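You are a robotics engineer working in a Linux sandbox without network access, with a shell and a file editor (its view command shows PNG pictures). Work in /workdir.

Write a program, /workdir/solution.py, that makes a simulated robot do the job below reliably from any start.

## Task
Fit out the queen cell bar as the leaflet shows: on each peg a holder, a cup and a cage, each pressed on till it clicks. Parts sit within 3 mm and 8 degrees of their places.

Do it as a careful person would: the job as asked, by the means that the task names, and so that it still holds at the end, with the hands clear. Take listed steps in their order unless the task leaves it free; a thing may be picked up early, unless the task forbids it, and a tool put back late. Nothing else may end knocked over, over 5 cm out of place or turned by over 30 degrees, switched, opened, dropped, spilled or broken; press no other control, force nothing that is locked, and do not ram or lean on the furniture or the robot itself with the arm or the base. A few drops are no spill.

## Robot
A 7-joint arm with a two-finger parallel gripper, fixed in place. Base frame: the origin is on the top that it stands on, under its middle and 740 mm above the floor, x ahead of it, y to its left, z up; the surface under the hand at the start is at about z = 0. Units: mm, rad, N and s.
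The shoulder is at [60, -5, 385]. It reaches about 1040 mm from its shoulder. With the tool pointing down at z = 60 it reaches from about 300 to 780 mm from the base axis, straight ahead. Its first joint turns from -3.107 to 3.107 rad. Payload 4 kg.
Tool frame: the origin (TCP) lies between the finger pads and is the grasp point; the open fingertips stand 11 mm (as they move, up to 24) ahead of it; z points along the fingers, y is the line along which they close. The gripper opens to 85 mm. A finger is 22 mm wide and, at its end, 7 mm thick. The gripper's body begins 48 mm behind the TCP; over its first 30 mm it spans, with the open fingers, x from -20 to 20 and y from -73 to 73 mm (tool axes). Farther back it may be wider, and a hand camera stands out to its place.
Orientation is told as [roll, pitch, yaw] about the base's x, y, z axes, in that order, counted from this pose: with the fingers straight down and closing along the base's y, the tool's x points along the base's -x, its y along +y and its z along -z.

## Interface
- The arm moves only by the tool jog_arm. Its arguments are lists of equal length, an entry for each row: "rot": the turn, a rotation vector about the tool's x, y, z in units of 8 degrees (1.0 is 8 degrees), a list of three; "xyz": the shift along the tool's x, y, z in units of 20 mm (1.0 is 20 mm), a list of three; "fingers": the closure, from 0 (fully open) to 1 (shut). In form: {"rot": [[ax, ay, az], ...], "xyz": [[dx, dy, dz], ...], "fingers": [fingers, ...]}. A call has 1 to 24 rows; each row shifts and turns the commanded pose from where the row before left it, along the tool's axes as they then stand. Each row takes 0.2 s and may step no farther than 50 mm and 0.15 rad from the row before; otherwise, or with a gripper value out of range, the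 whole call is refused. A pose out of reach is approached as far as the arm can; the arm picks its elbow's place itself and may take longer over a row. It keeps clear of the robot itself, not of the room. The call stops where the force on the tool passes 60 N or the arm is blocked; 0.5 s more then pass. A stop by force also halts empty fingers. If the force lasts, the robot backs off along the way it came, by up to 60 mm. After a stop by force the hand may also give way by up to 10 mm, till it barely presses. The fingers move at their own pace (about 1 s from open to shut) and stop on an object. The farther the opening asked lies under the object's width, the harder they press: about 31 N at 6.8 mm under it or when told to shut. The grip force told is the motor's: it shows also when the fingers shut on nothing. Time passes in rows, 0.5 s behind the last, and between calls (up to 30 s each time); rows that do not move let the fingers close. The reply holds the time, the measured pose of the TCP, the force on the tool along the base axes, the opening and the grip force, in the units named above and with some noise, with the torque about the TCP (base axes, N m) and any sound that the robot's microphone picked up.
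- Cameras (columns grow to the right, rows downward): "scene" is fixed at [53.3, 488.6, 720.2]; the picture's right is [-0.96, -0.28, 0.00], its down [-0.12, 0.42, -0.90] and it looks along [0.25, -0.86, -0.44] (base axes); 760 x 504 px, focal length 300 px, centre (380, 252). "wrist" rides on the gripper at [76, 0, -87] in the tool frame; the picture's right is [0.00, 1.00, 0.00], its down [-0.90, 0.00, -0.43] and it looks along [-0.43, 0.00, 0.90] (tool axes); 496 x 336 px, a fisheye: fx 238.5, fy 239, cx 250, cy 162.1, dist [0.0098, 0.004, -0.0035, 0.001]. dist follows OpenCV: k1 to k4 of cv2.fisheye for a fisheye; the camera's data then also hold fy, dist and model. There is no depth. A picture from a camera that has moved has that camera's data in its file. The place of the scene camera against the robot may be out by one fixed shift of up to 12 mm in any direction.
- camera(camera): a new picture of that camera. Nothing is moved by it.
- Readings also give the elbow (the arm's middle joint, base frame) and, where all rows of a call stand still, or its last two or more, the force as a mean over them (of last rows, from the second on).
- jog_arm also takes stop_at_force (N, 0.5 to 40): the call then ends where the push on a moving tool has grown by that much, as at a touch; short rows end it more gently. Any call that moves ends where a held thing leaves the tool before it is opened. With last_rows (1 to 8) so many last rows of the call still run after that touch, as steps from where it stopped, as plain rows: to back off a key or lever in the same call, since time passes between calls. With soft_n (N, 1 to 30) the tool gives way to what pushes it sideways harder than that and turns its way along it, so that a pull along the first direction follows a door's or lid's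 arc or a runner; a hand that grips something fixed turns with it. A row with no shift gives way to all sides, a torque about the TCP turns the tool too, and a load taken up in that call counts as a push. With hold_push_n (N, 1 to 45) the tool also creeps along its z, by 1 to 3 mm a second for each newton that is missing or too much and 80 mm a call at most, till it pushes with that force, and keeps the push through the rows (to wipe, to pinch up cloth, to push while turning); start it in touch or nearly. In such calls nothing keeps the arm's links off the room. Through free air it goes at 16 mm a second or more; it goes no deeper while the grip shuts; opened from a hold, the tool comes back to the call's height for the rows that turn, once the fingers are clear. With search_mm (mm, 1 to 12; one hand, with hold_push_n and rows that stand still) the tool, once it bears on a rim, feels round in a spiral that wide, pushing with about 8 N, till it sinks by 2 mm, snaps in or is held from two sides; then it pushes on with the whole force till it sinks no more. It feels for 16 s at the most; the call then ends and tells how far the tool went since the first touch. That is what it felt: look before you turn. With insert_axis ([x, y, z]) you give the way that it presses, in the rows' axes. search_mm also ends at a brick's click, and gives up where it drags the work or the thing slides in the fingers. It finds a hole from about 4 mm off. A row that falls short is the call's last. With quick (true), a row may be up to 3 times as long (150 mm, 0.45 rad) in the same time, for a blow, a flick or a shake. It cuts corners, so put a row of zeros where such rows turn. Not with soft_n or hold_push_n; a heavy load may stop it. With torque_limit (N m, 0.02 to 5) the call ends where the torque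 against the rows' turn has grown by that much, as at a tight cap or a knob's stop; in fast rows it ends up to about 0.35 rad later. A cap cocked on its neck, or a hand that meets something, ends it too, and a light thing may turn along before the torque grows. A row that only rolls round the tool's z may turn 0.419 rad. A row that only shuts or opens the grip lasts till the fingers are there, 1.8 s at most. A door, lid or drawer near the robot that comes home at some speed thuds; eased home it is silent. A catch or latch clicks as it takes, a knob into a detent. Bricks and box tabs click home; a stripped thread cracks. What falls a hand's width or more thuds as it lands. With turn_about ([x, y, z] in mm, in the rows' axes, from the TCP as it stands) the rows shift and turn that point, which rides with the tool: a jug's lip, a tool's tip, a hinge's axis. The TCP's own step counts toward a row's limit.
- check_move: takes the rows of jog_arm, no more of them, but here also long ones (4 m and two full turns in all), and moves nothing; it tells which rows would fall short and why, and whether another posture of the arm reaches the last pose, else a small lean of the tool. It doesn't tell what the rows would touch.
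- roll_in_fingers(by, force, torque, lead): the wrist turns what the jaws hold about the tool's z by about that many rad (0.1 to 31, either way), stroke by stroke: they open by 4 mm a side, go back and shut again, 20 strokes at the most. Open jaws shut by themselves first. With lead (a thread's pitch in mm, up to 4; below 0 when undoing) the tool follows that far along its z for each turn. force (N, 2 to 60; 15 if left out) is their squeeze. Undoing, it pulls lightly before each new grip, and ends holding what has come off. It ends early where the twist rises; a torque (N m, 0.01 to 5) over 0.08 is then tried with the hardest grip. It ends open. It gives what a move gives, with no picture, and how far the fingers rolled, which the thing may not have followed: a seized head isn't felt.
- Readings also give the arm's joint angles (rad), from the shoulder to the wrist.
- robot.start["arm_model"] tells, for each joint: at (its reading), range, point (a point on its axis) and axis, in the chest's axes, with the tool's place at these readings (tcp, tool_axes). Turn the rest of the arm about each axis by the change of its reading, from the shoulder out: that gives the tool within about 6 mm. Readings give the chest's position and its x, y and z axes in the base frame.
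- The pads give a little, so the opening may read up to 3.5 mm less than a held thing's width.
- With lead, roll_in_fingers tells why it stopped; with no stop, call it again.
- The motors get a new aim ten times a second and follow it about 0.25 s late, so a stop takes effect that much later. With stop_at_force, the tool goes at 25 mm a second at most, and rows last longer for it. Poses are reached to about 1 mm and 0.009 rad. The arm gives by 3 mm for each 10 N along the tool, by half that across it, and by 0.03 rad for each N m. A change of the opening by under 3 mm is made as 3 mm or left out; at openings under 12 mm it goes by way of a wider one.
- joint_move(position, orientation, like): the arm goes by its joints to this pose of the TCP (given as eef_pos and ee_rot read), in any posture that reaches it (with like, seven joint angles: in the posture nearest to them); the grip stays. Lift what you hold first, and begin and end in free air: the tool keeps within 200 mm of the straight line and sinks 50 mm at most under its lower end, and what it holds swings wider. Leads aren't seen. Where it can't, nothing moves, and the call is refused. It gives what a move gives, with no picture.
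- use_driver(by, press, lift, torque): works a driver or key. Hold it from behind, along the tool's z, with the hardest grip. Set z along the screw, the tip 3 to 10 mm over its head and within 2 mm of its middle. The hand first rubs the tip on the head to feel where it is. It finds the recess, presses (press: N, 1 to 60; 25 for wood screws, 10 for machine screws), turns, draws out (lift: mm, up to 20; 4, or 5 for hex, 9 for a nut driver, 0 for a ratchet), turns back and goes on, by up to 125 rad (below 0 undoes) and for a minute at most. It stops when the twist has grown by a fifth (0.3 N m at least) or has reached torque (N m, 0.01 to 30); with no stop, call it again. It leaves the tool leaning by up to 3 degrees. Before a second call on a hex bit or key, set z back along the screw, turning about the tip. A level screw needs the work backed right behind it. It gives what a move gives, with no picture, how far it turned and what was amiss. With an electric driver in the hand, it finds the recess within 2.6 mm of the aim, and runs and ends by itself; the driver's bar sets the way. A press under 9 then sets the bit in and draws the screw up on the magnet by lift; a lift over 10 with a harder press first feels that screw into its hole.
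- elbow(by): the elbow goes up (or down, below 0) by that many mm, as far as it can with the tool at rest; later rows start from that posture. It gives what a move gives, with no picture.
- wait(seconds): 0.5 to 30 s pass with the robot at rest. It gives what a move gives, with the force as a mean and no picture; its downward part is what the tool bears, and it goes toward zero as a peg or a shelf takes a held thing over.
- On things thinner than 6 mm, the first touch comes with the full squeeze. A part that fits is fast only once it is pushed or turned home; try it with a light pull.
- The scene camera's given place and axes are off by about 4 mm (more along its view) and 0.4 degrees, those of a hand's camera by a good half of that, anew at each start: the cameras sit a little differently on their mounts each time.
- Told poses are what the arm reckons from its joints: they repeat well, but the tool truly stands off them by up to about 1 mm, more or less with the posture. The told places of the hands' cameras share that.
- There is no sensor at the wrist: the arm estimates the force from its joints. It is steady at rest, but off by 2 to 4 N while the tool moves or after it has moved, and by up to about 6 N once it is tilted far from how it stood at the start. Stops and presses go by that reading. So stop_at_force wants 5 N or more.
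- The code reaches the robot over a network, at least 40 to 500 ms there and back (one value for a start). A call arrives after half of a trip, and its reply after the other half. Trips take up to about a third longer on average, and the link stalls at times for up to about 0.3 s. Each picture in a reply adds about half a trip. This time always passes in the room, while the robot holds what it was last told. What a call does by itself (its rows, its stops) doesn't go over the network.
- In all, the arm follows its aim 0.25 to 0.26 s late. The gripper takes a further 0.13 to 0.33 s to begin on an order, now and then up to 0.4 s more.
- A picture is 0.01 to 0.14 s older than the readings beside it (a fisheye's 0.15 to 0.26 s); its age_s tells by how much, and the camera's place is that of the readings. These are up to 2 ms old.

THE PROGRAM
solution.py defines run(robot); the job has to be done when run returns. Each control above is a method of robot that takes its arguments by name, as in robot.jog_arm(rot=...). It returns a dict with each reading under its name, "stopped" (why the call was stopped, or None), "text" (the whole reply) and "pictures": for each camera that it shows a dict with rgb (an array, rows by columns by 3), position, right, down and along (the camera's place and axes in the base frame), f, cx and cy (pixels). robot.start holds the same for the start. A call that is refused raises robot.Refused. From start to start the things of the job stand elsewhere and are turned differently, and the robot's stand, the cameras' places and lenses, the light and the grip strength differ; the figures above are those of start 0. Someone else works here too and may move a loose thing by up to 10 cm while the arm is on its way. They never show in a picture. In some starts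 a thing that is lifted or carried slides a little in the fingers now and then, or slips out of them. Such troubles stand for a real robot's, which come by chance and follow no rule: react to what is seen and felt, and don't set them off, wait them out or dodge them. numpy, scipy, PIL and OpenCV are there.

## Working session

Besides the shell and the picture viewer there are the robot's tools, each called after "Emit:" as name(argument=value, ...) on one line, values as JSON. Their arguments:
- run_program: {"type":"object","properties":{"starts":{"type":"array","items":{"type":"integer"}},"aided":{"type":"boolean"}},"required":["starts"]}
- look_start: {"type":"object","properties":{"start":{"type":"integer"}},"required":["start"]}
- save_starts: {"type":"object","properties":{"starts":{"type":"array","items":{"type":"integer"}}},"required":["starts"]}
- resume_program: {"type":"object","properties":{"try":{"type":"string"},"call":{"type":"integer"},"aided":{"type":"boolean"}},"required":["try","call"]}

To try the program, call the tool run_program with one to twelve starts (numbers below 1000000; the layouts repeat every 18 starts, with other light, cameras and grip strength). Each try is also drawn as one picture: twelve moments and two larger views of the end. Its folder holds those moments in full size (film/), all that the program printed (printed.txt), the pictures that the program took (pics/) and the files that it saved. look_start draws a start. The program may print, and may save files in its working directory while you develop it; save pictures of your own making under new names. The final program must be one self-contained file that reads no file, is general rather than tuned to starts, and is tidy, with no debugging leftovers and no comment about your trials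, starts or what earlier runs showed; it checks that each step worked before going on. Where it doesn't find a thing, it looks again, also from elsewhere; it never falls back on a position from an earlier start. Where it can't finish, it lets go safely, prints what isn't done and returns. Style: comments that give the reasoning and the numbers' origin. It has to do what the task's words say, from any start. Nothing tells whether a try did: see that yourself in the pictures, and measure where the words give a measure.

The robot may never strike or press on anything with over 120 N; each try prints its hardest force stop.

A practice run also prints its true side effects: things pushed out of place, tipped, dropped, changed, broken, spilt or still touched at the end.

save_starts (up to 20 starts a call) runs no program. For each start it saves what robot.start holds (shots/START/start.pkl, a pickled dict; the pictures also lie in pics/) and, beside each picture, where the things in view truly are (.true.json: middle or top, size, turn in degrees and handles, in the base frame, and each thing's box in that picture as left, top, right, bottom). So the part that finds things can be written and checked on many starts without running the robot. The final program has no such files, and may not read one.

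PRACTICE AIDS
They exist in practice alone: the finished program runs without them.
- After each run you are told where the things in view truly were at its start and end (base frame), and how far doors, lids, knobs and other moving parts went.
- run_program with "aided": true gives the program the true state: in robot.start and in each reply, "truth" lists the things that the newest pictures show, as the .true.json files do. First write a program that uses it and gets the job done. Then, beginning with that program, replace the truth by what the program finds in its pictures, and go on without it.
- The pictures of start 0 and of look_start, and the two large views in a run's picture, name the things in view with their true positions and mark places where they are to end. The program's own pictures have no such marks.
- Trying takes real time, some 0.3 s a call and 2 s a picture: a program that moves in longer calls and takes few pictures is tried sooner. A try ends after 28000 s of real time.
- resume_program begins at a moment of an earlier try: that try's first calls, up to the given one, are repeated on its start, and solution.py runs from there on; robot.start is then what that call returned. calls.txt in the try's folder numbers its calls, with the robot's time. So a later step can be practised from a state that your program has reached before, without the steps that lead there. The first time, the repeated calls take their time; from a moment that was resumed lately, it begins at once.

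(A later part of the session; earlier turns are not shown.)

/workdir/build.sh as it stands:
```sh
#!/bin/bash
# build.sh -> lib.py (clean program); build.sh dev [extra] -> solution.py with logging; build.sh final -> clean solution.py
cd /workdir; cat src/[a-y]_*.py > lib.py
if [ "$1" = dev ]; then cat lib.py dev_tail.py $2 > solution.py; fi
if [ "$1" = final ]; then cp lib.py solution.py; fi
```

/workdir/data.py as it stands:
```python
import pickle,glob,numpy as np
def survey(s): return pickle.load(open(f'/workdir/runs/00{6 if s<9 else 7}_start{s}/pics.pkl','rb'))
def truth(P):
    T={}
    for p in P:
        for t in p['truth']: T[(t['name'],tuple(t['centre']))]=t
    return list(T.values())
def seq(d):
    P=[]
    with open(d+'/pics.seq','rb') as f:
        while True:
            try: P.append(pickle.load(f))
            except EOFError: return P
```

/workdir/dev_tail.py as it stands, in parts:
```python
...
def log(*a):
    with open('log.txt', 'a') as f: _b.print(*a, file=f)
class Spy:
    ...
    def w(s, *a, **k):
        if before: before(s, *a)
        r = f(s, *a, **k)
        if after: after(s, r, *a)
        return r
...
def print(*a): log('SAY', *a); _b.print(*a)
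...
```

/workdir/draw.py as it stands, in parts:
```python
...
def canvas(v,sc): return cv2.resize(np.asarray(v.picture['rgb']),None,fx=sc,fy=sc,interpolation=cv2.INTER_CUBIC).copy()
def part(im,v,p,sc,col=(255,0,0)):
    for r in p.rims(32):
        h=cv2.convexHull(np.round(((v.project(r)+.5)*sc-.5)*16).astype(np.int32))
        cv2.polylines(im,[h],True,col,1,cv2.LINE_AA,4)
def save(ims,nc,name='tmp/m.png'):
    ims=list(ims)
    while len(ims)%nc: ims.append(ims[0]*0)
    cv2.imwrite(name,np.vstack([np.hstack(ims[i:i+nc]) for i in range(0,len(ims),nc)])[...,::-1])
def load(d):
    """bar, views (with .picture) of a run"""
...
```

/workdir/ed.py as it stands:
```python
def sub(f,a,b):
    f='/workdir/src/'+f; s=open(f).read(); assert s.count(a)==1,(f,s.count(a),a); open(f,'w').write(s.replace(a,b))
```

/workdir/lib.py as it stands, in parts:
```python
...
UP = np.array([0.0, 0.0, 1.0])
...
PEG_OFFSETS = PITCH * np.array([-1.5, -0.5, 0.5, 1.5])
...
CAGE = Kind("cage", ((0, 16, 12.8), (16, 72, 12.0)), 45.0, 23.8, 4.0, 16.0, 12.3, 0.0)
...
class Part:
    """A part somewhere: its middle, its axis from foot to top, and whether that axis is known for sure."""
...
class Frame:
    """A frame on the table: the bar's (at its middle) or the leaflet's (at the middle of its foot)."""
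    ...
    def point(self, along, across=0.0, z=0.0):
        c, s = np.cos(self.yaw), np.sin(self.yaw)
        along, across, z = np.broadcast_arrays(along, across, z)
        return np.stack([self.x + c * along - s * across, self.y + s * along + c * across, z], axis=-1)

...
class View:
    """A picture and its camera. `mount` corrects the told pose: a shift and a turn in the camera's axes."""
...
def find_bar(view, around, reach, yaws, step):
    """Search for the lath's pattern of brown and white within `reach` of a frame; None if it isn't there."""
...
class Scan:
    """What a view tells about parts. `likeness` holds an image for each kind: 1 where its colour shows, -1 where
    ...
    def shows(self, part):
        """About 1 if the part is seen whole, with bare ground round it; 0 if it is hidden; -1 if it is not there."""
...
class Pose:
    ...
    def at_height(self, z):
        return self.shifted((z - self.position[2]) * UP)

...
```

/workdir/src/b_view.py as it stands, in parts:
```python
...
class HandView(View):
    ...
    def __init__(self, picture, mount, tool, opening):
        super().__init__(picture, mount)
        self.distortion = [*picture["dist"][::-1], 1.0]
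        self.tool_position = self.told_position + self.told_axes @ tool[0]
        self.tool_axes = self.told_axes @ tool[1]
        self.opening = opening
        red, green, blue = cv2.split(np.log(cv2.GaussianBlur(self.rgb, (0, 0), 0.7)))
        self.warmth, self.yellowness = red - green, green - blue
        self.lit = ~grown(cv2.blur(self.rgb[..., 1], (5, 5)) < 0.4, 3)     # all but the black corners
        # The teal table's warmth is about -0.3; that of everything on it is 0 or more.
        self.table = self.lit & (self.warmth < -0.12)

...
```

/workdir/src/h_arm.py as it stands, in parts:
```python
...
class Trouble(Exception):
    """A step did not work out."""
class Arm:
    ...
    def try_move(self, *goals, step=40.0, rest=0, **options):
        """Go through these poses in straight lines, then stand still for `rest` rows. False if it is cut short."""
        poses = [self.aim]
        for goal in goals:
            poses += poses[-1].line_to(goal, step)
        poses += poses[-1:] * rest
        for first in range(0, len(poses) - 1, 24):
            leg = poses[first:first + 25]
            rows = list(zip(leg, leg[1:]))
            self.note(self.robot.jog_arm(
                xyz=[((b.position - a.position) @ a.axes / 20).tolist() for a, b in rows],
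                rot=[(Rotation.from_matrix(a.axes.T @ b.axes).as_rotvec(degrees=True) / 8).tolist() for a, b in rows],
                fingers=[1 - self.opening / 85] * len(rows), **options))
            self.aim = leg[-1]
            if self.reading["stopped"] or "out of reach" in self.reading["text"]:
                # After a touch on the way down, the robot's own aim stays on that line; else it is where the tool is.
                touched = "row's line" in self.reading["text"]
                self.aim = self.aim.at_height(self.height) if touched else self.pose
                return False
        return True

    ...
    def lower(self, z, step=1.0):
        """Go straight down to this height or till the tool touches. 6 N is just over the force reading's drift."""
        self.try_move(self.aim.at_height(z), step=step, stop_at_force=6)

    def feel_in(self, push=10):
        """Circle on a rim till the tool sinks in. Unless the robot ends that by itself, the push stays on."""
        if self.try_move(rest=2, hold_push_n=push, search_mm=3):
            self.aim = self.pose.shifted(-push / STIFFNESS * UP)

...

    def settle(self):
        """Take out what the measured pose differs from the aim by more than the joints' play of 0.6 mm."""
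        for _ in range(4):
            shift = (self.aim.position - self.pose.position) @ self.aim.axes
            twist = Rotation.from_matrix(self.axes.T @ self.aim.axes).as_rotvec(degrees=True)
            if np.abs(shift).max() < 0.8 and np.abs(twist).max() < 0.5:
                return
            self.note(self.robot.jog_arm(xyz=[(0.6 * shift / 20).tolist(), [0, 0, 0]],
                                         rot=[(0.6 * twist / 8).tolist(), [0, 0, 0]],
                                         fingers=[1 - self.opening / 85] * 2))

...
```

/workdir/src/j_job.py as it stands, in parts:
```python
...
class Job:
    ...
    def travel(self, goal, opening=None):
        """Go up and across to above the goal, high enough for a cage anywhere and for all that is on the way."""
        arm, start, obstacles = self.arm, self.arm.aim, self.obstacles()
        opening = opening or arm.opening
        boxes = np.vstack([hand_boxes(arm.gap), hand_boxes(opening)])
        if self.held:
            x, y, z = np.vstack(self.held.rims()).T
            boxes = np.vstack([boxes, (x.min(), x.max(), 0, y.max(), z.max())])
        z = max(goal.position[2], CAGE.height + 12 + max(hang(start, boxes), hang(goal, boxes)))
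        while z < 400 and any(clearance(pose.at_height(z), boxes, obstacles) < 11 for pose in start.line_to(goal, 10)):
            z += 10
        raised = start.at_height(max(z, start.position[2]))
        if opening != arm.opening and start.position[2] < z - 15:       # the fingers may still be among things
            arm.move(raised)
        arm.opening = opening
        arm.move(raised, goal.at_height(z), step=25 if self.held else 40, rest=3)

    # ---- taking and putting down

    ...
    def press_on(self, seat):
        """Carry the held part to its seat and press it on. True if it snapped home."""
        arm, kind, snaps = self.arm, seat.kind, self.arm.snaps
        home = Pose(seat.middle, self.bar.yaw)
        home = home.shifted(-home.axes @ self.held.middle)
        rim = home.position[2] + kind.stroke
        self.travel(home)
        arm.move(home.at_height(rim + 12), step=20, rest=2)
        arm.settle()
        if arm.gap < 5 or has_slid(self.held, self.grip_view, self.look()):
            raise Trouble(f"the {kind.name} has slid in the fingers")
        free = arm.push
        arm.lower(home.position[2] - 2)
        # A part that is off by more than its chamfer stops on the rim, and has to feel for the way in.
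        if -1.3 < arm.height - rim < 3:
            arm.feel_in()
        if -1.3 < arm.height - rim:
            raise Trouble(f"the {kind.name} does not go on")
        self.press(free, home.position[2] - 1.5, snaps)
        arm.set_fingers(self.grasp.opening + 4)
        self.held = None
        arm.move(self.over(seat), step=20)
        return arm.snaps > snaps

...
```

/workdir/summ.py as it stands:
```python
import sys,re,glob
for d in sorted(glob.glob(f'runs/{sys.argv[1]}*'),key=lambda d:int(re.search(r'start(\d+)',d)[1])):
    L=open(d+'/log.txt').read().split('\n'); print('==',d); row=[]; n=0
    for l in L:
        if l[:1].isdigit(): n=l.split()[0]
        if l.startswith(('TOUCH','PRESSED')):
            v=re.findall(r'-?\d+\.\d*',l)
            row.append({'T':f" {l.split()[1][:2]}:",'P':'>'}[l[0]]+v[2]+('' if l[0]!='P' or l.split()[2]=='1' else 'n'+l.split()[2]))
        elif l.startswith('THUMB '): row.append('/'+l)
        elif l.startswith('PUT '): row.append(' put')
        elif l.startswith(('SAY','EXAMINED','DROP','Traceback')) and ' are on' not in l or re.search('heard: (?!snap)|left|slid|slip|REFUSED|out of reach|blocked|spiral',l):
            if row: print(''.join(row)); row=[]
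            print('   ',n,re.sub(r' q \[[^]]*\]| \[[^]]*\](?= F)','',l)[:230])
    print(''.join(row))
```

```bash
cd /workdir && python summ.py 015
```

```text
== runs/015_start0
 ho:6.3>0.1 ho:6.1>-0.1 ho:6.1>-0.2 put ho:0.8>-0.1 cu:1.1>-0.1 cu:1.2>-0.4 cu:1.6>0.2 cu:1.7>0.2 ca:1.4>0.1 ca:1.4>0.1 ca:1.4>0. put ca:1.4>0.2
    293 SAY Not done: a part that was fitted seems to have come loose

== runs/015_start3
 ho:4.>-0.3 ho:5.6>-0.5 ho:5.9>-0.1 put ho:6.2>-0. cu:1.1>-0.2 cu:1.5>0.1 put cu:0.9>-0.2 put cu:1.2>-0.2 ca:1.4>0.3 ca:1.3>-0. ca:1.3>-0.2 put ca:0.8>-0.3
== runs/015_start4
    33 SAY the holder is not between the fingers; looking again
    55 EXAMINED holder[ 560.6 -136.5   10. ][ 0.  0. 10.]S
 ho:1.4>-0.9
    80 SAY the fingers met something on the way to the holder; looking again
    102 EXAMINED holder[717.7  -5.6  10. ][ 0.  0. 10.]S
 ho:3.7>-0.8 ho:6.4>-0.3 ho:6.3>0.6 cu:4.2>-0.1 cu:1.5>-0.6 cu:1.5>-1.6 put cu:1.7>-0.2 ca:1.1>-0.4 ca:1.3>-0.3 put ca:1.4>-0.1 put ca:1.5>-0.1
== runs/015_start5
 ho:6.1>-1.2 ho:6.6>0.1 ho:6.4>0.
    100 100 put_down>travel 21 t179 [496.6, -4.5, 119.5] F [-1.1, 2.7, -2.0] o 0.0 17.9 stopped in row 19: the held thing left the tool; the commanded pose is now the measured one
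    100 SAY a move was cut short (stopped in row 19: the held thing left the tool; the commanded pose is now the measured one); looking again
    122 EXAMINED holder[536.8   3.1  11.3][ 9.3 -3.  -2.1]S
 put
    141 EXAMINED holder[622. -28.  10.][ 0.  0. 10.]S
 ho:2.4>-2.6
    167 SAY the fingers met something on the way to the cup; looking again
    189 EXAMINED cup[683.   35.3   8.5][ 0.  0. 10.]S
    193 SAY the fingers met something on the way to the cup; looking again
    215 EXAMINED cup[683.3  35.3   8.5][ 0.  0. 10.]S
    219 SAY the fingers met something on the way to the cup; looking again
    241 EXAMINED cup[683.9  35.2   8.5][ 0.  0. 10.]S
    245 SAY the fingers met something on the way to the cup; looking again
    267 EXAMINED cup[683.2  35.    8.5][ 0.  0. 10.]S
    271 SAY the fingers met something on the way to the cup; looking again
    293 EXAMINED cup[683.6  35.3   8.5][ 0.  0. 10.]S
    297 SAY the fingers met something on the way to the cup; looking again
    319 EXAMINED cup[683.2  34.6   8.5][ 0.  0. 10.]S
    323 SAY Not done: the fingers met something on the way to the cup

== runs/015_start6
    32 SAY the holder is not between the fingers; looking again
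    54 EXAMINED holder[614.5 -11.5  10. ][ 0.  0. 10.]S
 ho:4.3>0.1 ho:6.1>-0.9 ho:1.1>-1.
    130 130 press_on>travel 12 t307 [531.8, 48.9, 115.5] F [-0.6, -0.2, -0.1] o 0.0 23.0 stopped in row 9: the held thing left the tool; the commanded pose is now the measured one
    130 SAY a move was cut short (stopped in row 9: the held thing left the tool; the commanded pose is now the measured one); looking again
    152 EXAMINED holder[534.4 -81.1  10. ][ -0.  -0. -10.]S
 put
    171 EXAMINED holder[453.  234.5  11.3][ 9.8  0.8 -2.1]S
    181 181 put_down 17 t440 [435.6, 234.9, 100.0] F [-0.5, -0.8, 0.9] o 0.0 20.9 heard: thud | stopped in row 5: the held thing left the tool; the commanded pose is now the measured one
 put
    193 SAY the holder is not where it seemed to be; looking again
    215 EXAMINED holder[389.8 238.5  10. ][ 0.  0. 10.]S
 ho:5.9>-0.3 cu:1.3>-0.3 cu:3.7>-0.8 cu:1.4>-0.6 cu:0.9>-0.9 ca:1.2>-0.3 ca:0.7>-0.7 put ca:1.5>0.1 put ca:1.3>-0.3
== runs/015_start15
 ho:6.4>0. ho:6.1>-0.3 ho:1.>0.2 put ho:5.9>0.2 cu:1.>-0.3 cu:1.4>0.4 cu:5.7>-0.1 cu:3.6>-0.1 ca:1.2>-0.2 ca:1.1>-0.4 put ca:1.4>0.1 put ca:1.4>0.2
```

```bash
cd /workdir && ./L 015_start5 140 168; ./L 015_start5 190 193; echo; ./L 015_start4 76 80; echo; ./L 015_start6 171 184
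```

```text
140 examine>look_from>travel 18 t273 [604.7, 19.6, 100.4] [0.001, 0.005, -1.288] F [-2.1, -0.4, -0.9] o 85.2 0.1 
141 examine>look_from>look PIC 43 []
EXAMINED holder[622. -28.  10.][ 0.  0. 10.]S
TAKE G(holder[622. -28.  10.][ 0.  0. 10.]S [-2.9  0.   0. ] 0.0 )
142 take>travel 18 t278 [620.8, -28.5, 107.2] [-0.005, 0.003, 3.094] F [-1.3, 1.9, -0.6] o 37.2 0.0 
143 take>look PIC 44 [('cup holder', [622.0, -28.0, 10.0], 0, [0.0, 20.0])]
144 take 1 t279 [620.8, -28.5, 107.3] [-0.005, 0.003, 3.094] F [-1.6, 2.0, -0.5] o 37.2 0.1 
145 take 16 t282 [621.0, -28.4, 29.9] [-0.005, 0.002, 3.094] F [-2.6, 1.4, -0.1] o 37.2 0.1 
146 take>settle 2 t284 [621.1, -28.3, 30.3] [-0.005, 0.003, 3.094] F [-2.5, 1.4, -0.1] o 37.2 0.0 
147 take>settle 2 t285 [622.6, -27.6, 30.4] [0.004, 0.0, 3.095] F [-2.5, 0.7, -0.5] o 37.2 0.0 
148 take>look PIC 45 [('cup holder', [622.0, -28.0, 10.0], 0, [0.0, 20.0])]
149 take>set_fingers 3 t287 [622.5, -27.6, 30.3] [0.004, 0.0, 3.095] F [-2.5, 0.5, 0.1] o 19.2 22.4 
150 take>look PIC 46 [('cup holder', [622.0, -27.0, 10.0], 0, [0.0, 20.0])]
HELD holder[622.2 -28.2  10. ][ 0.  0. 10.]S holder[-0.2  0.  20.3][  0.   0. -10.]S
151 press_on>travel 13 t290 [581.7, 115.1, 114.8] [0.0, -0.002, 3.14] F [-1.6, 1.6, 0.4] o 19.6 22.0 
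152 press_on 4 t292 [581.0, 114.9, 86.4] [0.0, -0.002, 3.14] F [-1.2, 1.2, -0.4] o 19.6 22.5 
153 press_on>look PIC 47 [('cup holder', [581.0, 115.0, 66.0], 0, [55.0, 76.0])]
154 press_on 23 t296 [581.4, 114.5, 73.3] [0.002, -0.002, 3.142] F [-1.9, 0.0, 1.7] o 19.6 21.9 stopped in row 17: TOUCH
155 press_on>feel_in 2 t313 [584.4, 114.8, 68.7] [0.007, -0.024, 3.127] F [-13.1, -3.4, 11.9] o 19.2 21.4 the tool went since the first touch: [2.7, 0.4, -3.8]
TOUCH holder [ 2.7 -0.2  2.4]
156 press_on>press 3 t315 [584.4, 114.8, 68.7] [0.007, -0.024, 3.127] F [-14.5, -3.9, 15.5] o 19.2 21.8 
157 press_on>press 3 t316 [584.5, 114.8, 68.7] [0.007, -0.026, 3.128] F [-15.8, -4.0, 19.4] o 19.2 21.8 
158 press_on>press 3 t317 [585.9, 114.8, 66.4] [0.009, -0.021, 3.126] F [-11.6, -4.3, 15.9] o 19.2 20.2 
159 press_on>press 3 t318 [585.6, 114.4, 65.2] [0.005, -0.019, 3.128] F [-10.4, -7.0, 20.2] o 19.2 22.2 
160 press_on>press 3 t320 [585.6, 114.8, 63.9] [0.005, -0.019, 3.129] F [-10.8, -6.7, 21.2] o 19.2 21.6 heard: snap
161 press_on>press 4 t321 [585.5, 114.8, 63.7] [0.005, -0.017, 3.13] F [-5.2, -4.9, 2.3] o 19.2 21.3 
PRESSED holder 1 [ 4.  -0.2 -2.6]
162 press_on>set_fingers 3 t323 [585.4, 114.8, 63.6] [0.005, -0.016, 3.131] F [-1.7, -0.2, 0.6] o 41.6 0.2 
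163 press_on 2 t324 [583.0, 119.1, 97.3] [0.007, 0.01, -3.138] F [-0.8, 1.2, -1.9] o 41.6 0.0 
TAKE G(cup[684.9  34.5   8.5][ 0.  0. 10.]S [3.2 0.  0. ] 0.0 )
164 take>travel 8 t327 [687.9, 38.5, 111.1] [0.0, 0.007, -3.079] F [-2.5, -0.3, 0.1] o 24.4 0.0 
165 take>look PIC 48 [('cell cup', [684.0, 35.0, 9.0], 0, [0.0, 17.0])]
166 take 1 t328 [685.8, 39.4, 111.2] [0.0, 0.007, -3.079] F [-1.6, -0.3, -1.3] o 24.4 0.0 
167 take 15 t332 [686.4, 38.9, 37.6] [0.0, 0.007, -3.079] F [-3.0, -0.9, -0.3] o 24.4 0.2 
SAY the fingers met something on the way to the cup; looking again
168 look_from>travel 7 t334 [683.9, 39.6, 303.3] [0.002, 0.007, -3.081] F [-1.8, -0.7, -1.2] o 24.4 0.0 
190 take>travel 18 t385 [686.3, 38.9, 111.4] [0.004, 0.005, -3.073] F [-2.6, 0.9, 0.3] o 24.8 0.0 
191 take>look PIC 59 [('cell cup', [684.0, 35.0, 9.0], 0, [0.0, 17.0])]
192 take 1 t386 [686.3, 38.9, 111.4] [0.003, 0.007, -3.073] F [-2.7, 0.8, 0.4] o 24.8 0.1 
193 take 15 t390 [686.0, 38.8, 38.1] [0.004, 0.005, -3.073] F [-3.1, 0.4, 0.0] o 24.8 0.1 
SAY the fingers met something on the way to the cup; looking again

76 press_on 2 t165 [423.6, 15.2, 99.6] [-0.024, 0.012, 3.135] F [1.3, -0.4, 0.3] o 41.3 0.2 
TAKE G(holder[717.9  -5.1  10. ][ 0.  0. 10.]S [-0.4  0.   0. ] 0.0 )
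77 take>travel 12 t168 [720.3, -8.2, 111.6] [-0.024, 0.009, 3.133] F [0.8, -0.3, -0.1] o 37.1 0.1 
78 take>look PIC 28 [('cup holder', [717.0, -7.0, 10.0], 0, [0.0, 20.0])]
79 take 1 t169 [720.3, -8.2, 111.7] [-0.024, 0.009, 3.133] F [0.8, -0.4, -0.2] o 37.1 0.1 
80 take 16 t173 [721.2, -6.0, 34.9] [-0.024, 0.009, 3.133] F [0.2, -1.0, 1.7] o 37.1 0.1 
SAY the fingers met something on the way to the holder; looking again

171 examine>look_from>look PIC 55 []
EXAMINED holder[453.  234.5  11.3][ 9.8  0.8 -2.1]S
TAKE G(holder[453.  234.5  11.3][ 9.8  0.8 -2.1]S [  4.6 -30.   90. ] 0.0 )
172 take>travel 22 t421 [470.3, 235.4, 109.7] [-0.004, -0.522, -3.058] F [-0.8, 0.4, 1.3] o 37.2 0.0 
173 take>look PIC 56 [('cup holder', [454.0, 234.0, 11.0], 102, [-8.0, 30.0])]
174 take 1 t423 [470.2, 235.4, 109.8] [-0.004, -0.522, -3.058] F [-0.7, 0.4, 1.3] o 37.2 0.0 
175 take 17 t428 [470.2, 235.5, 27.2] [-0.004, -0.522, -3.058] F [-1.2, 0.2, 1.9] o 37.2 0.0 
176 take>look PIC 57 [('cup holder', [454.0, 234.0, 11.0], 102, [-8.0, 30.0])]
177 take>set_fingers 3 t430 [470.2, 235.5, 27.6] [-0.004, -0.522, -3.058] F [-0.8, 0.1, 2.2] o 19.6 28.9 
178 take>look PIC 58 [('cup holder', [453.0, 234.0, 11.0], 101, [-8.0, 30.0])]
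HELD holder[453.  234.2  11.3][ 9.8  0.8 -2.1]S holder[-6.8 -0.  22.7][ 9.5  0.  -3.1]
179 put_down>travel 19 t438 [435.2, 234.8, 119.9] [0.0, 1.047, -3.124] F [-0.7, -0.8, 1.7] o 19.6 28.5 
180 put_down>look PIC 59 [('cup holder', [452.0, 236.0, 103.0], 11, [90.0, 116.0])]
181 put_down 17 t440 [435.6, 234.9, 100.0] [-0.002, 1.047, -3.126] F [-0.5, -0.8, 0.9] o 0.0 20.9 heard: thud | stopped in row 5: the held thing left the tool; the commanded pose is now the measured one
182 put_down 24 t446 [434.9, 234.7, 75.2] [0.0, 1.047, -3.124] F [-0.9, -1.2, 1.9] o 0.0 20.6 
183 put_down 24 t452 [435.1, 235.3, 50.7] [0.0, 1.047, -3.124] F [0.5, -1.6, 2.0] o 0.0 20.8 
184 put_down 24 t457 [434.7, 234.7, 26.4] [0.0, 1.047, -3.124] F [0.2, -0.3, 0.5] o 0.0 20.6 
```

```bash
cd /workdir && cat > t1.py <<'E'
from draw import *
import glob,sys
ims=[]
for d in sorted(glob.glob('runs/01[45]*')):
    bar,V=load(d); v=V[-1]
    scan=Scan(v,bar,[]); P=[Part(CAGE,bar.point(s,0,76),UP) for s in PEG_OFFSETS]
    print(d,np.array([scan.shows(p) for p in P]), open(d+'/log.txt').read().count('heard: snap'))
    im=canvas(v,2)
    for p in P: part(im,v,p,2)
    l=cv2.resize(np.uint8((scan.likeness[CAGE]+1)*127),None,fx=2,fy=2)
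    ims+=[im[:420,250:750],np.dstack([l]*3)[:420,250:750]]
save(ims[4:12],4)
E
python t1.py
```

```text
runs/014_start12 [0.5  0.84 0.76 0.48] 12
runs/014_start15 [ 0.61  0.87  0.83 -0.01] 11
runs/015_start0 [0.16 0.09 0.08 0.19] 12
runs/015_start15 [0.57 0.86 0.8  0.56] 12
runs/015_start3 [0.45 0.84 0.82 0.5 ] 12
runs/015_start4 [0.6  0.89 0.88 0.5 ] 12
runs/015_start5 [0. 0. 0. 0.] 4
runs/015_start6 [0.5  0.79 0.81 0.52] 12
```

View /workdir/tmp/m.png

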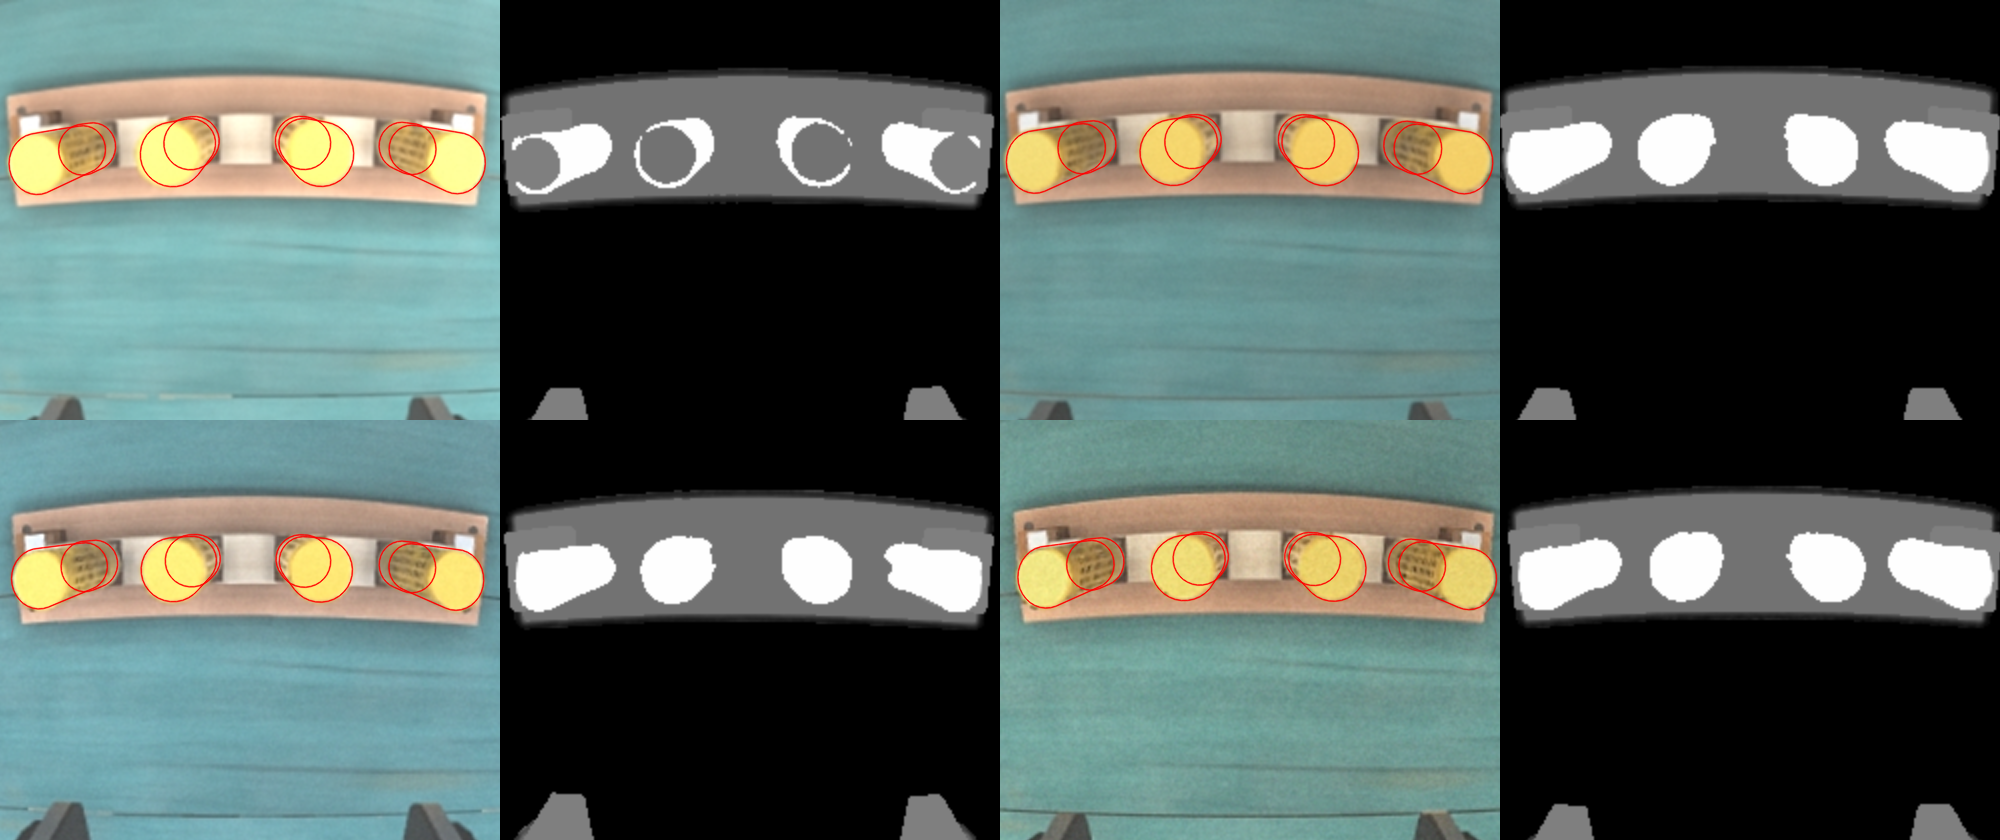

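```bash
cd /workdir && ls shots | tr '\n' ' '; cat > t2.py <<'E'
import pickle,glob,numpy as np
R=[]
for f in sorted(glob.glob('shots/*/start.pkl'),key=lambda f:int(f.split('/')[1])):
    s=pickle.load(open(f,'rb')); im=np.asarray(s['pictures']['wrist']['rgb']).astype(float)
    g=im[-12:,198:297].mean((0,1)); n=(im+1)/(g+1); w=np.log(n[...,0]/n[...,1]); t=(w<-0.12)&(n[...,1]>0.5)
    R.append((int(f.split('/')[1]),g[1],np.log(g[0]/g[1]),np.log(g[1]/g[2]),np.percentile(im[...,1][t],80),np.median(w[t]),(im.max(2)>250).mean()*100))
np.set_printoptions(precision=2,suppress=True,linewidth=200,threshold=10000)
R=np.array(R); print(R[np.argsort(-R[:,4])][[*range(12),*range(-6,0)]]); print(R.min(0),R.max(0))
E
python t2.py
```

```text
0 1 10 11 12 13 14 15 16 17 2 3 4 5 6 7 8 9 [[  0.    73.29  -0.     0.02 190.    -0.33   1.05]
 [ 16.    87.62  -0.01   0.02 179.    -0.31   2.37]
 [  6.    79.88   0.02   0.03 175.    -0.32   2.47]
 [  1.    84.19  -0.05  -0.02 174.    -0.33   1.74]
 [ 12.    82.52   0.     0.02 173.    -0.31   1.69]
 [  9.    79.01  -0.02   0.01 173.    -0.31   1.63]
 [ 13.    83.37  -0.05  -0.02 165.    -0.31   0.67]
 [  4.    73.7    0.01   0.03 161.    -0.33   0.01]
 [ 10.    72.01   0.01   0.03 159.    -0.32   1.07]
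 [  3.    67.7   -0.02  -0.02 157.    -0.34   0.13]
 [ 17.    71.97  -0.01  -0.02 157.    -0.29   1.38]
 [  5.    70.74  -0.     0.01 157.    -0.33   0.29]
 [  8.    68.7   -0.02   0.02 156.    -0.31   0.  ]
 [ 15.    70.48  -0.01   0.01 155.    -0.32   0.  ]
 [ 11.    78.17   0.08   0.04 151.    -0.31   1.13]
 [  7.    67.49   0.05   0.02 149.    -0.31   0.29]
 [ 14.    63.38  -0.06  -0.02 139.    -0.33   0.  ]
 [  2.    70.98   0.     0.01 138.    -0.31   0.  ]]
[  0.    63.38  -0.06  -0.02 138.    -0.34   0.  ] [ 17.    87.62   0.08   0.04 190.    -0.29   2.47]
```

Emit:
save_starts(starts=[1000,1001,1002,1003,1004,1005,1006,1007,1008,1009,1010,1011,1012,1013,1014,1015,1016,1017,1018,1019])

```text
shots/1000: start.pkl, pics/000_scene.true.json, pics/000_wrist.true.json
shots/1001: start.pkl, pics/000_scene.true.json, pics/000_wrist.true.json
shots/1002: start.pkl, pics/000_scene.true.json, pics/000_wrist.true.json
shots/1003: start.pkl, pics/000_scene.true.json, pics/000_wrist.true.json
shots/1004: start.pkl, pics/000_scene.true.json, pics/000_wrist.true.json
shots/1005: start.pkl, pics/000_scene.true.json, pics/000_wrist.true.json
shots/1006: start.pkl, pics/000_scene.true.json, pics/000_wrist.true.json
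shots/1007: start.pkl, pics/000_scene.true.json, pics/000_wrist.true.json
shots/1008: start.pkl, pics/000_scene.true.json, pics/000_wrist.true.json
shots/1009: start.pkl, pics/000_scene.true.json, pics/000_wrist.true.json
shots/1010: start.pkl, pics/000_scene.true.json, pics/000_wrist.true.json
start 1011: the simulator could not run this start; take another
shots/1012: start.pkl, pics/000_scene.true.json, pics/000_wrist.true.json
shots/1013: start.pkl, pics/000_scene.true.json, pics/000_wrist.true.json
shots/1014: start.pkl, pics/000_scene.true.json, pics/000_wrist.true.json
shots/1015: start.pkl, pics/000_scene.true.json, pics/000_wrist.true.json
shots/1016: start.pkl, pics/000_scene.true.json, pics/000_wrist.true.json
shots/1017: start.pkl, pics/000_scene.true.json, pics/000_wrist.true.json
shots/1018: start.pkl, pics/000_scene.true.json, pics/000_wrist.true.json
shots/1019: start.pkl, pics/000_scene.true.json, pics/000_wrist.true.json
```

Emit:
save_starts(starts=[1020,1021,1022,1023,1024,1025,1026,1027,1028,1029,1030,1031,1032,1033,1034,1035,1036,1037,1038,1039])

```text
shots/1020: start.pkl, pics/000_scene.true.json, pics/000_wrist.true.json
shots/1021: start.pkl, pics/000_scene.true.json, pics/000_wrist.true.json
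start 1022: the simulator could not run this start; take another
shots/1023: start.pkl, pics/000_scene.true.json, pics/000_wrist.true.json
shots/1024: start.pkl, pics/000_scene.true.json, pics/000_wrist.true.json
shots/1025: start.pkl, pics/000_scene.true.json, pics/000_wrist.true.json
shots/1026: start.pkl, pics/000_scene.true.json, pics/000_wrist.true.json
shots/1027: start.pkl, pics/000_scene.true.json, pics/000_wrist.true.json
shots/1028: start.pkl, pics/000_scene.true.json, pics/000_wrist.true.json
shots/1029: start.pkl, pics/000_scene.true.json, pics/000_wrist.true.json
shots/1030: start.pkl, pics/000_scene.true.json, pics/000_wrist.true.json
shots/1031: start.pkl, pics/000_scene.true.json, pics/000_wrist.true.json
shots/1032: start.pkl, pics/000_scene.true.json, pics/000_wrist.true.json
shots/1033: start.pkl, pics/000_scene.true.json, pics/000_wrist.true.json
shots/1034: start.pkl, pics/000_scene.true.json, pics/000_wrist.true.json
shots/1035: start.pkl, pics/000_scene.true.json, pics/000_wrist.true.json
shots/1036: start.pkl, pics/000_scene.true.json, pics/000_wrist.true.json
shots/1037: start.pkl, pics/000_scene.true.json, pics/000_wrist.true.json
shots/1038: start.pkl, pics/000_scene.true.json, pics/000_wrist.true.json
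shots/1039: start.pkl, pics/000_scene.true.json, pics/000_wrist.true.json
```

Emit:
save_starts(starts=[1040,1041,1042,1043,1044,1045,1046,1047,1048,1049,1050,1051,1052,1053,1054,1055,1056,1057,1058,1059])

```text
shots/1040: start.pkl, pics/000_scene.true.json, pics/000_wrist.true.json
shots/1041: start.pkl, pics/000_scene.true.json, pics/000_wrist.true.json
shots/1042: start.pkl, pics/000_scene.true.json, pics/000_wrist.true.json
shots/1043: start.pkl, pics/000_scene.true.json, pics/000_wrist.true.json
shots/1044: start.pkl, pics/000_scene.true.json, pics/000_wrist.true.json
shots/1045: start.pkl, pics/000_scene.true.json, pics/000_wrist.true.json
shots/1046: start.pkl, pics/000_scene.true.json, pics/000_wrist.true.json
shots/1047: start.pkl, pics/000_scene.true.json, pics/000_wrist.true.json
shots/1048: start.pkl, pics/000_scene.true.json, pics/000_wrist.true.json
shots/1049: start.pkl, pics/000_scene.true.json, pics/000_wrist.true.json
shots/1050: start.pkl, pics/000_scene.true.json, pics/000_wrist.true.json
shots/1051: start.pkl, pics/000_scene.true.json, pics/000_wrist.true.json
shots/1052: start.pkl, pics/000_scene.true.json, pics/000_wrist.true.json
shots/1053: start.pkl, pics/000_scene.true.json, pics/000_wrist.true.json
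shots/1054: start.pkl, pics/000_scene.true.json, pics/000_wrist.true.json
shots/1055: start.pkl, pics/000_scene.true.json, pics/000_wrist.true.json
shots/1056: start.pkl, pics/000_scene.true.json, pics/000_wrist.true.json
shots/1057: start.pkl, pics/000_scene.true.json, pics/000_wrist.true.json
shots/1058: start.pkl, pics/000_scene.true.json, pics/000_wrist.true.json
shots/1059: start.pkl, pics/000_scene.true.json, pics/000_wrist.true.json
```

Emit:
save_starts(starts=[1060,1061,1062,1063,1064,1065,1066,1067,1068,1069,1070,1071,1072,1073,1074,1075,1076,1077,1078,1079])

```text
shots/1060: start.pkl, pics/000_scene.true.json, pics/000_wrist.true.json
shots/1061: start.pkl, pics/000_scene.true.json, pics/000_wrist.true.json
shots/1062: start.pkl, pics/000_scene.true.json, pics/000_wrist.true.json
shots/1063: start.pkl, pics/000_scene.true.json, pics/000_wrist.true.json
shots/1064: start.pkl, pics/000_scene.true.json, pics/000_wrist.true.json
shots/1065: start.pkl, pics/000_scene.true.json, pics/000_wrist.true.json
shots/1066: start.pkl, pics/000_scene.true.json, pics/000_wrist.true.json
shots/1067: start.pkl, pics/000_scene.true.json, pics/000_wrist.true.json
shots/1068: start.pkl, pics/000_scene.true.json, pics/000_wrist.true.json
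shots/1069: start.pkl, pics/000_scene.true.json, pics/000_wrist.true.json
shots/1070: start.pkl, pics/000_scene.true.json, pics/000_wrist.true.json
shots/1071: start.pkl, pics/000_scene.true.json, pics/000_wrist.true.json
shots/1072: start.pkl, pics/000_scene.true.json, pics/000_wrist.true.json
shots/1073: start.pkl, pics/000_scene.true.json, pics/000_wrist.true.json
shots/1074: start.pkl, pics/000_scene.true.json, pics/000_wrist.true.json
shots/1075: start.pkl, pics/000_scene.true.json, pics/000_wrist.true.json
shots/1076: start.pkl, pics/000_scene.true.json, pics/000_wrist.true.json
shots/1077: start.pkl, pics/000_scene.true.json, pics/000_wrist.true.json
shots/1078: start.pkl, pics/000_scene.true.json, pics/000_wrist.true.json
shots/1079: start.pkl, pics/000_scene.true.json, pics/000_wrist.true.json
```

```bash
cd /workdir && python t2.py
```

```text
[[   0.     73.29   -0.      0.02  190.     -0.33    1.05]
 [1007.     74.94   -0.05   -0.04  188.     -0.31    1.48]
 [1077.     88.49    0.02    0.01  187.     -0.32    4.3 ]
 [1061.     82.93   -0.      0.01  185.     -0.34    1.75]
 [1057.     82.01   -0.01    0.02  184.     -0.32    1.38]
 [1026.     84.77    0.01    0.03  182.     -0.3     2.82]
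 [1048.     83.13    0.01    0.04  181.     -0.31    6.5 ]
 [1015.     82.12   -0.03    0.01  181.     -0.32   16.12]
 [1072.     80.19   -0.03   -0.01  180.     -0.31    2.06]
 [  16.     87.62   -0.01    0.02  179.     -0.31    2.37]
 [1063.     81.3     0.05    0.04  179.     -0.31    2.92]
 [1031.     85.87    0.04    0.04  179.     -0.33    1.93]
 [1029.     65.93    0.02    0.03  137.     -0.33    0.  ]
 [1023.     63.98   -0.01    0.    136.     -0.31    0.  ]
 [1024.     59.1     0.07    0.05  133.     -0.31    0.  ]
 [1044.     67.85    0.01    0.01  131.     -0.3     0.  ]
 [1021.     59.72    0.01   -0.01  125.     -0.32    0.  ]
 [1034.     54.34    0.07    0.03  121.     -0.34    0.  ]]
[  0.    54.34  -0.16  -0.1  121.    -0.35   0.  ] [1079.     88.49    0.08    0.06  190.     -0.29   16.12]
```

```bash
cd /workdir && ./build.sh && cat > t3.py <<'E'
from draw import *
import glob,json
anywhere = (Frame(450, 130, 0), 450, np.radians(np.arange(-90, 90, 4)), 3.0)
B={};C=[]
for n in sorted(int(f.split('/')[1]) for f in glob.glob('shots/*/start.pkl')):
    s=pickle.load(open(f'shots/{n}/start.pkl','rb'))
    b=find_bar(View(s['pictures']['scene']),*anywhere); b=np.array([b.x,b.y,np.degrees(b.yaw)]) if b else None
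    g=s['pictures']['wrist']['rgb'][-12:,198:297].mean((0,1)); C.append((np.log(g[0]/g[1]),n))
    if n<18: B[n]=b; print(n,b,s['eef_pos'])
    elif b is None or B[n%18] is None or np.abs(b-B[n%18]).max()>20: print(n,n%18,b,B[n%18],s['eef_pos'])
C.sort(); print(C[:4],C[-3:])
save([pickle.load(open(f'shots/{n}/start.pkl','rb'))['pictures']['wrist']['rgb'] for n in (1015,1007,1077,C[0][1],C[-1][1],1034)],3)
E
python t3.py
```

```text
0 [499.96  74.71   2.  ] [507.5, -194.9, 291.3]
1 [497.41  26.28  -2.  ] [513.6, 102.7, 270.5]
2 [450.13 -38.11  -2.  ] [363.4, -251.0, 281.0]
3 [292.55 398.82  46.  ] [482.0, 251.2, 322.6]
4 [499.99  14.18  -2.  ] [456.1, -296.7, 253.6]
5 [495.39 119.58   2.  ] [537.7, -78.5, 360.4]
6 [448.01  73.03  -2.  ] [515.9, -169.9, 284.3]
7 [494.62  32.38  -2.  ] [506.6, -197.0, 359.0]
8 [498.32  35.63   2.  ] [539.6, 63.7, 264.3]
9 [486.19 125.26   2.  ] [385.9, 390.9, 268.7]
10 [503.51  29.07  -2.  ] [473.8, 87.4, 362.5]
11 [447.77  21.86   2.  ] [332.4, -317.0, 253.5]
12 [363.84 325.81  46.  ] [117.3, 531.0, 253.0]
13 [449.27 109.01  -2.  ] [558.6, -59.5, 298.9]
14 [507.8 108.    2. ] [510.9, 184.7, 295.1]
15 [377.67 262.4   46.  ] [506.1, 14.0, 362.3]
16 [456.9   69.72  -2.  ] [402.3, 352.2, 265.7]
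17 [500.34 110.23  -2.  ] [537.2, 83.7, 275.2]
1004 14 [486.61 113.27   2.  ] [507.8 108.    2. ] [523.8, 144.8, 349.9]
1035 9 [516.59 114.31   2.  ] [486.19 125.26   2.  ] [475.2, 225.6, 281.7]
1036 10 [499.78   8.19  -2.  ] [503.51  29.07  -2.  ] [501.4, -225.9, 362.1]
1047 3 [315.84 401.35  46.  ] [292.55 398.82  46.  ] [22.8, 459.0, 255.7]
1052 8 [499.99  14.18  -2.  ] [498.32  35.63   2.  ] [499.1, -215.1, 313.8]
1070 8 [511.56   1.77  -2.  ] [498.32  35.63   2.  ] [425.1, -338.4, 303.0]
[(np.float64(-0.15842107647530163), 1001), (np.float64(-0.06859230260028505), 1076), (np.float64(-0.06562890044726705), 1032), (np.float64(-0.06243287370684653), 1065)] [(np.float64(0.07043975253475986), 1034), (np.float64(0.07229648167984558), 1024), (np.float64(0.07670656831628123), 11)]
```

View /workdir/tmp/m.png

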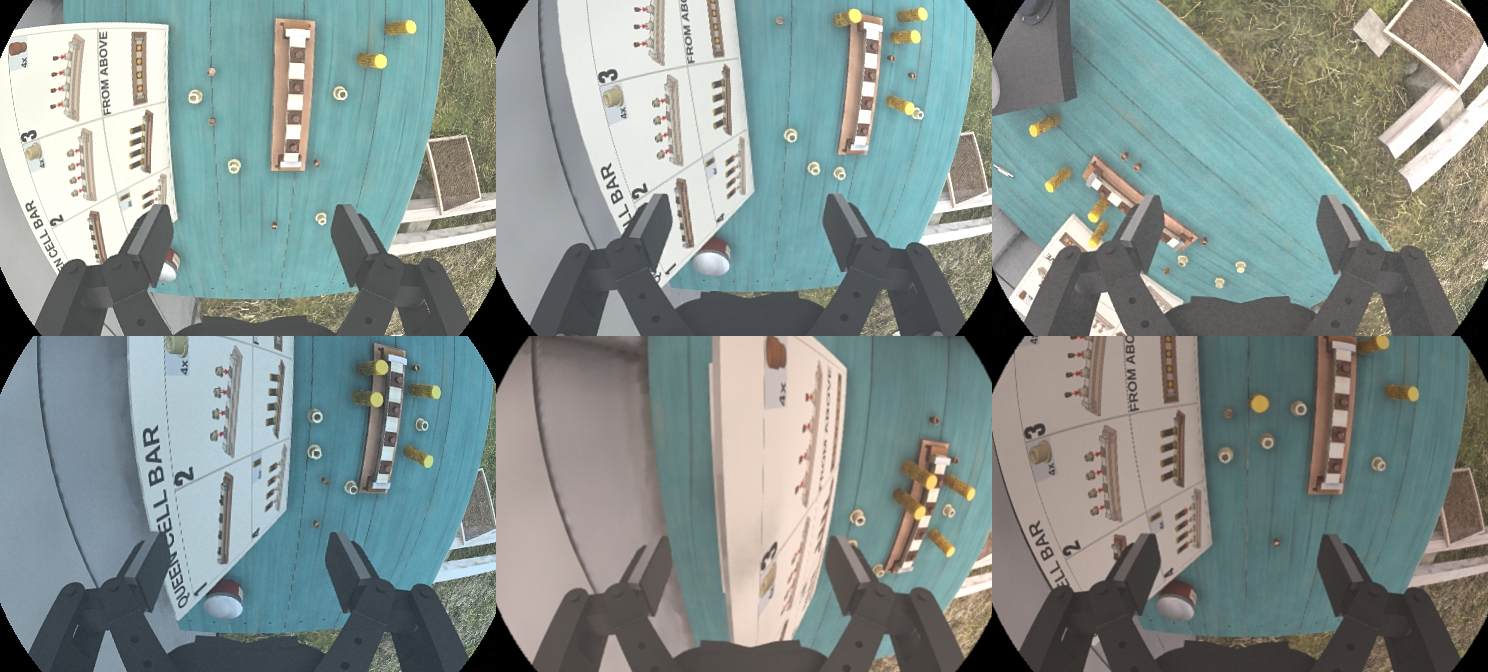

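```bash
cd /workdir && python - <<'E'
from ed import sub
sub('b_view.py','''        self.warmth, self.yellowness = red - green, green - blue
''','''        self.warmth, self.yellowness = red - green, green - blue
        overexposed = np.asarray(picture["rgb"])[..., 0] > 245      # there the red is more than it reads
        self.warmth[overexposed] = np.maximum(self.warmth[overexposed], 0.05)
''')
sub('h_arm.py','''            self.aim = leg[-1]
            if self.reading["stopped"] or "out of reach" in self.reading["text"]:
                # After a touch on the way down, the robot's own aim stays on that line; else it is where the tool is.
                touched = "row's line" in self.reading["text"]
                self.aim = self.aim.at_height(self.height) if touched else self.pose
                return False
''','''            self.aim, text = leg[-1], self.reading["text"]
            if self.reading["stopped"] or "out of reach" in text:
                # After a touch on the way down, the robot's own aim stays on that line; else it is where the tool is.
                self.aim = self.aim.at_height(self.height) if "row's line" in text else self.pose
                if "left the tool" in text:
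                    raise Trouble("a part has slipped from the fingers")
                return False
''')
sub('h_arm.py','''    def settle(self):
        """Take out what the measured pose differs from the aim by more than the joints' play of 0.6 mm."""''','''    def settle(self, tolerance=0.8):
        """Take out what the measured pose differs from the aim. The joints' play leaves 0.6 mm and 0.4 degrees."""''')
sub('h_arm.py','''< 0.8 and np.abs(twist).max() < 0.5:''','''< tolerance and np.abs(twist).max() < 0.65 * tolerance:''')
sub('j_job.py','''step=25 if self.held else 40, rest=3)
''','''step=25 if self.held else 40, rest=3)
        arm.settle(tolerance=2)
''')
sub('j_job.py','''        # A part that is off by more than its chamfer stops on the rim, and has to feel for the way in.
        if -1.3 < arm.height - rim < 3:
            arm.feel_in()
''','''        # A part that stops on the rim gets a second push, for its chamfer to centre it; then it feels for the way in.
        for attempt in (lambda: arm.lower(home.position[2] - 2), arm.feel_in):
            if -1.3 < arm.height - rim < 3:
                attempt()
''')
E
grep -h -B1 "feel_in" runs/015*/log.txt | sed 's/ q \[[^]]*\]//; s/the force on the tool changed by as much as was asked.*/TOUCH/' | cut -c1-250
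```

```text
114 press_on 23 t204 [581.3, 64.9, 72.5] [0.003, -0.004, -3.14] F [1.1, -2.6, 4.3] o 19.7 30.6 stopped in row 16: TOUCH
115 press_on>feel_in 2 t221 [581.3, 65.1, 66.5] [0.005, -0.001, -3.121] F [1.9, -2.9, 1.1] o 19.0 30.5 the tool went since the first touch: [0.2, 0.0, -5.1] | heard: snap | stopped in row 2: it sank and bears again, or is held from two sides; the com
--
80 press_on 23 t141 [398.2, 278.3, 74.4] [0.0, 0.0, -2.353] F [2.4, -1.9, 0.6] o 19.1 32.8 stopped in row 15: TOUCH
81 press_on>feel_in 2 t157 [398.1, 278.0, 67.5] [0.007, 0.007, -2.353] F [0.9, -0.7, 1.7] o 19.1 32.2 the tool went since the first touch: [-0.2, 0.0, -4.7] | heard: snap | stopped in row 2: it sank and bears again, or is held from two sides; the com
--
231 press_on 24 t388 [360.7, 240.4, 124.3] [-0.002, 0.004, -2.36] F [0.1, -0.9, 1.0] o 23.1 32.9 stopped in row 15: TOUCH
232 press_on>feel_in 2 t395 [357.5, 237.8, 109.5] [0.005, 0.012, -2.36] F [-0.2, 0.4, 1.0] o 23.1 32.9 the tool went since the first touch: [-3.1, -2.8, -14.8] | stopped in row 2: it sank and bears again, or is held from two sides; the commanded pose
--
38 press_on 23 t80 [250.5, 342.4, 75.0] [-0.003, 0.0, -2.353] F [-2.3, 1.2, 2.2] o 19.2 44.8 stopped in row 14: TOUCH
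39 press_on>feel_in 2 t91 [249.7, 342.8, 70.8] [0.012, 0.012, -2.367] F [-0.1, 0.9, 1.0] o 19.2 45.2 the tool went since the first touch: [-0.6, 0.2, -2.0] | stopped in row 2: it sank and bears again, or is held from two sides; the commanded pose is 
--
69 press_on 23 t139 [419.8, 15.5, 73.9] [0.005, 0.003, 3.138] F [1.7, -4.1, 1.7] o 18.9 26.2 stopped in row 15: TOUCH
70 press_on>feel_in 2 t157 [419.0, 14.5, 67.8] [-0.026, 0.009, 3.135] F [-4.3, 1.8, 9.0] o 18.9 25.9 the tool went since the first touch: [-0.8, -1.0, -4.3]
--
118 press_on 23 t247 [473.4, 15.7, 74.0] [0.007, 0.002, -3.14] F [1.0, -2.7, 1.1] o 19.6 25.9 stopped in row 14: TOUCH
119 press_on>feel_in 2 t255 [472.8, 14.9, 70.0] [-0.018, 0.02, -3.129] F [0.8, -1.0, 2.3] o 19.6 26.1 the tool went since the first touch: [-0.6, -0.9, -2.2] | stopped in row 2: it sank and bears again, or is held from two sides; the commanded pose i
--
154 press_on 23 t296 [581.4, 114.5, 73.3] [0.002, -0.002, 3.142] F [-1.9, 0.0, 1.7] o 19.6 21.9 stopped in row 17: TOUCH
155 press_on>feel_in 2 t313 [584.4, 114.8, 68.7] [0.007, -0.024, 3.127] F [-13.1, -3.4, 11.9] o 19.2 21.4 the tool went since the first touch: [2.7, 0.4, -3.8]
--
66 press_on 23 t169 [369.6, 64.9, 74.5] [-0.002, -0.002, -3.14] F [-0.8, 1.1, 0.9] o 18.8 28.7 stopped in row 15: TOUCH
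67 press_on>feel_in 2 t180 [369.3, 65.5, 70.5] [0.019, 0.004, 3.131] F [-0.6, -1.4, -0.4] o 18.8 29.0 the tool went since the first touch: [-0.2, 0.7, -2.1] | stopped in row 2: it sank and bears again, or is held from two sides; the commanded pose is
--
112 press_on 23 t261 [476.7, 64.8, 73.4] [0.0, 0.001, -3.138] F [0.7, 1.7, 0.3] o 18.8 29.0 stopped in row 16: TOUCH
113 press_on>feel_in 2 t279 [477.8, 65.3, 67.1] [0.009, -0.01, -3.142] F [-0.4, -2.4, 7.7] o 18.8 28.8 the tool went since the first touch: [1.0, 0.4, -5.1]
--
309 press_on 22 t717 [530.6, 63.2, 90.6] [-0.004, 0.002, 3.137] F [1.3, -0.4, 1.5] o 12.0 28.7 stopped in row 16: TOUCH
310 press_on>feel_in 2 t724 [528.3, 65.6, 84.3] [0.004, 0.009, -3.14] F [-0.1, -0.6, 3.2] o 12.0 28.8 the tool went since the first touch: [-2.4, 2.5, -6.0] | stopped in row 2: it sank and bears again, or is held from two sides; the commanded pose is
```

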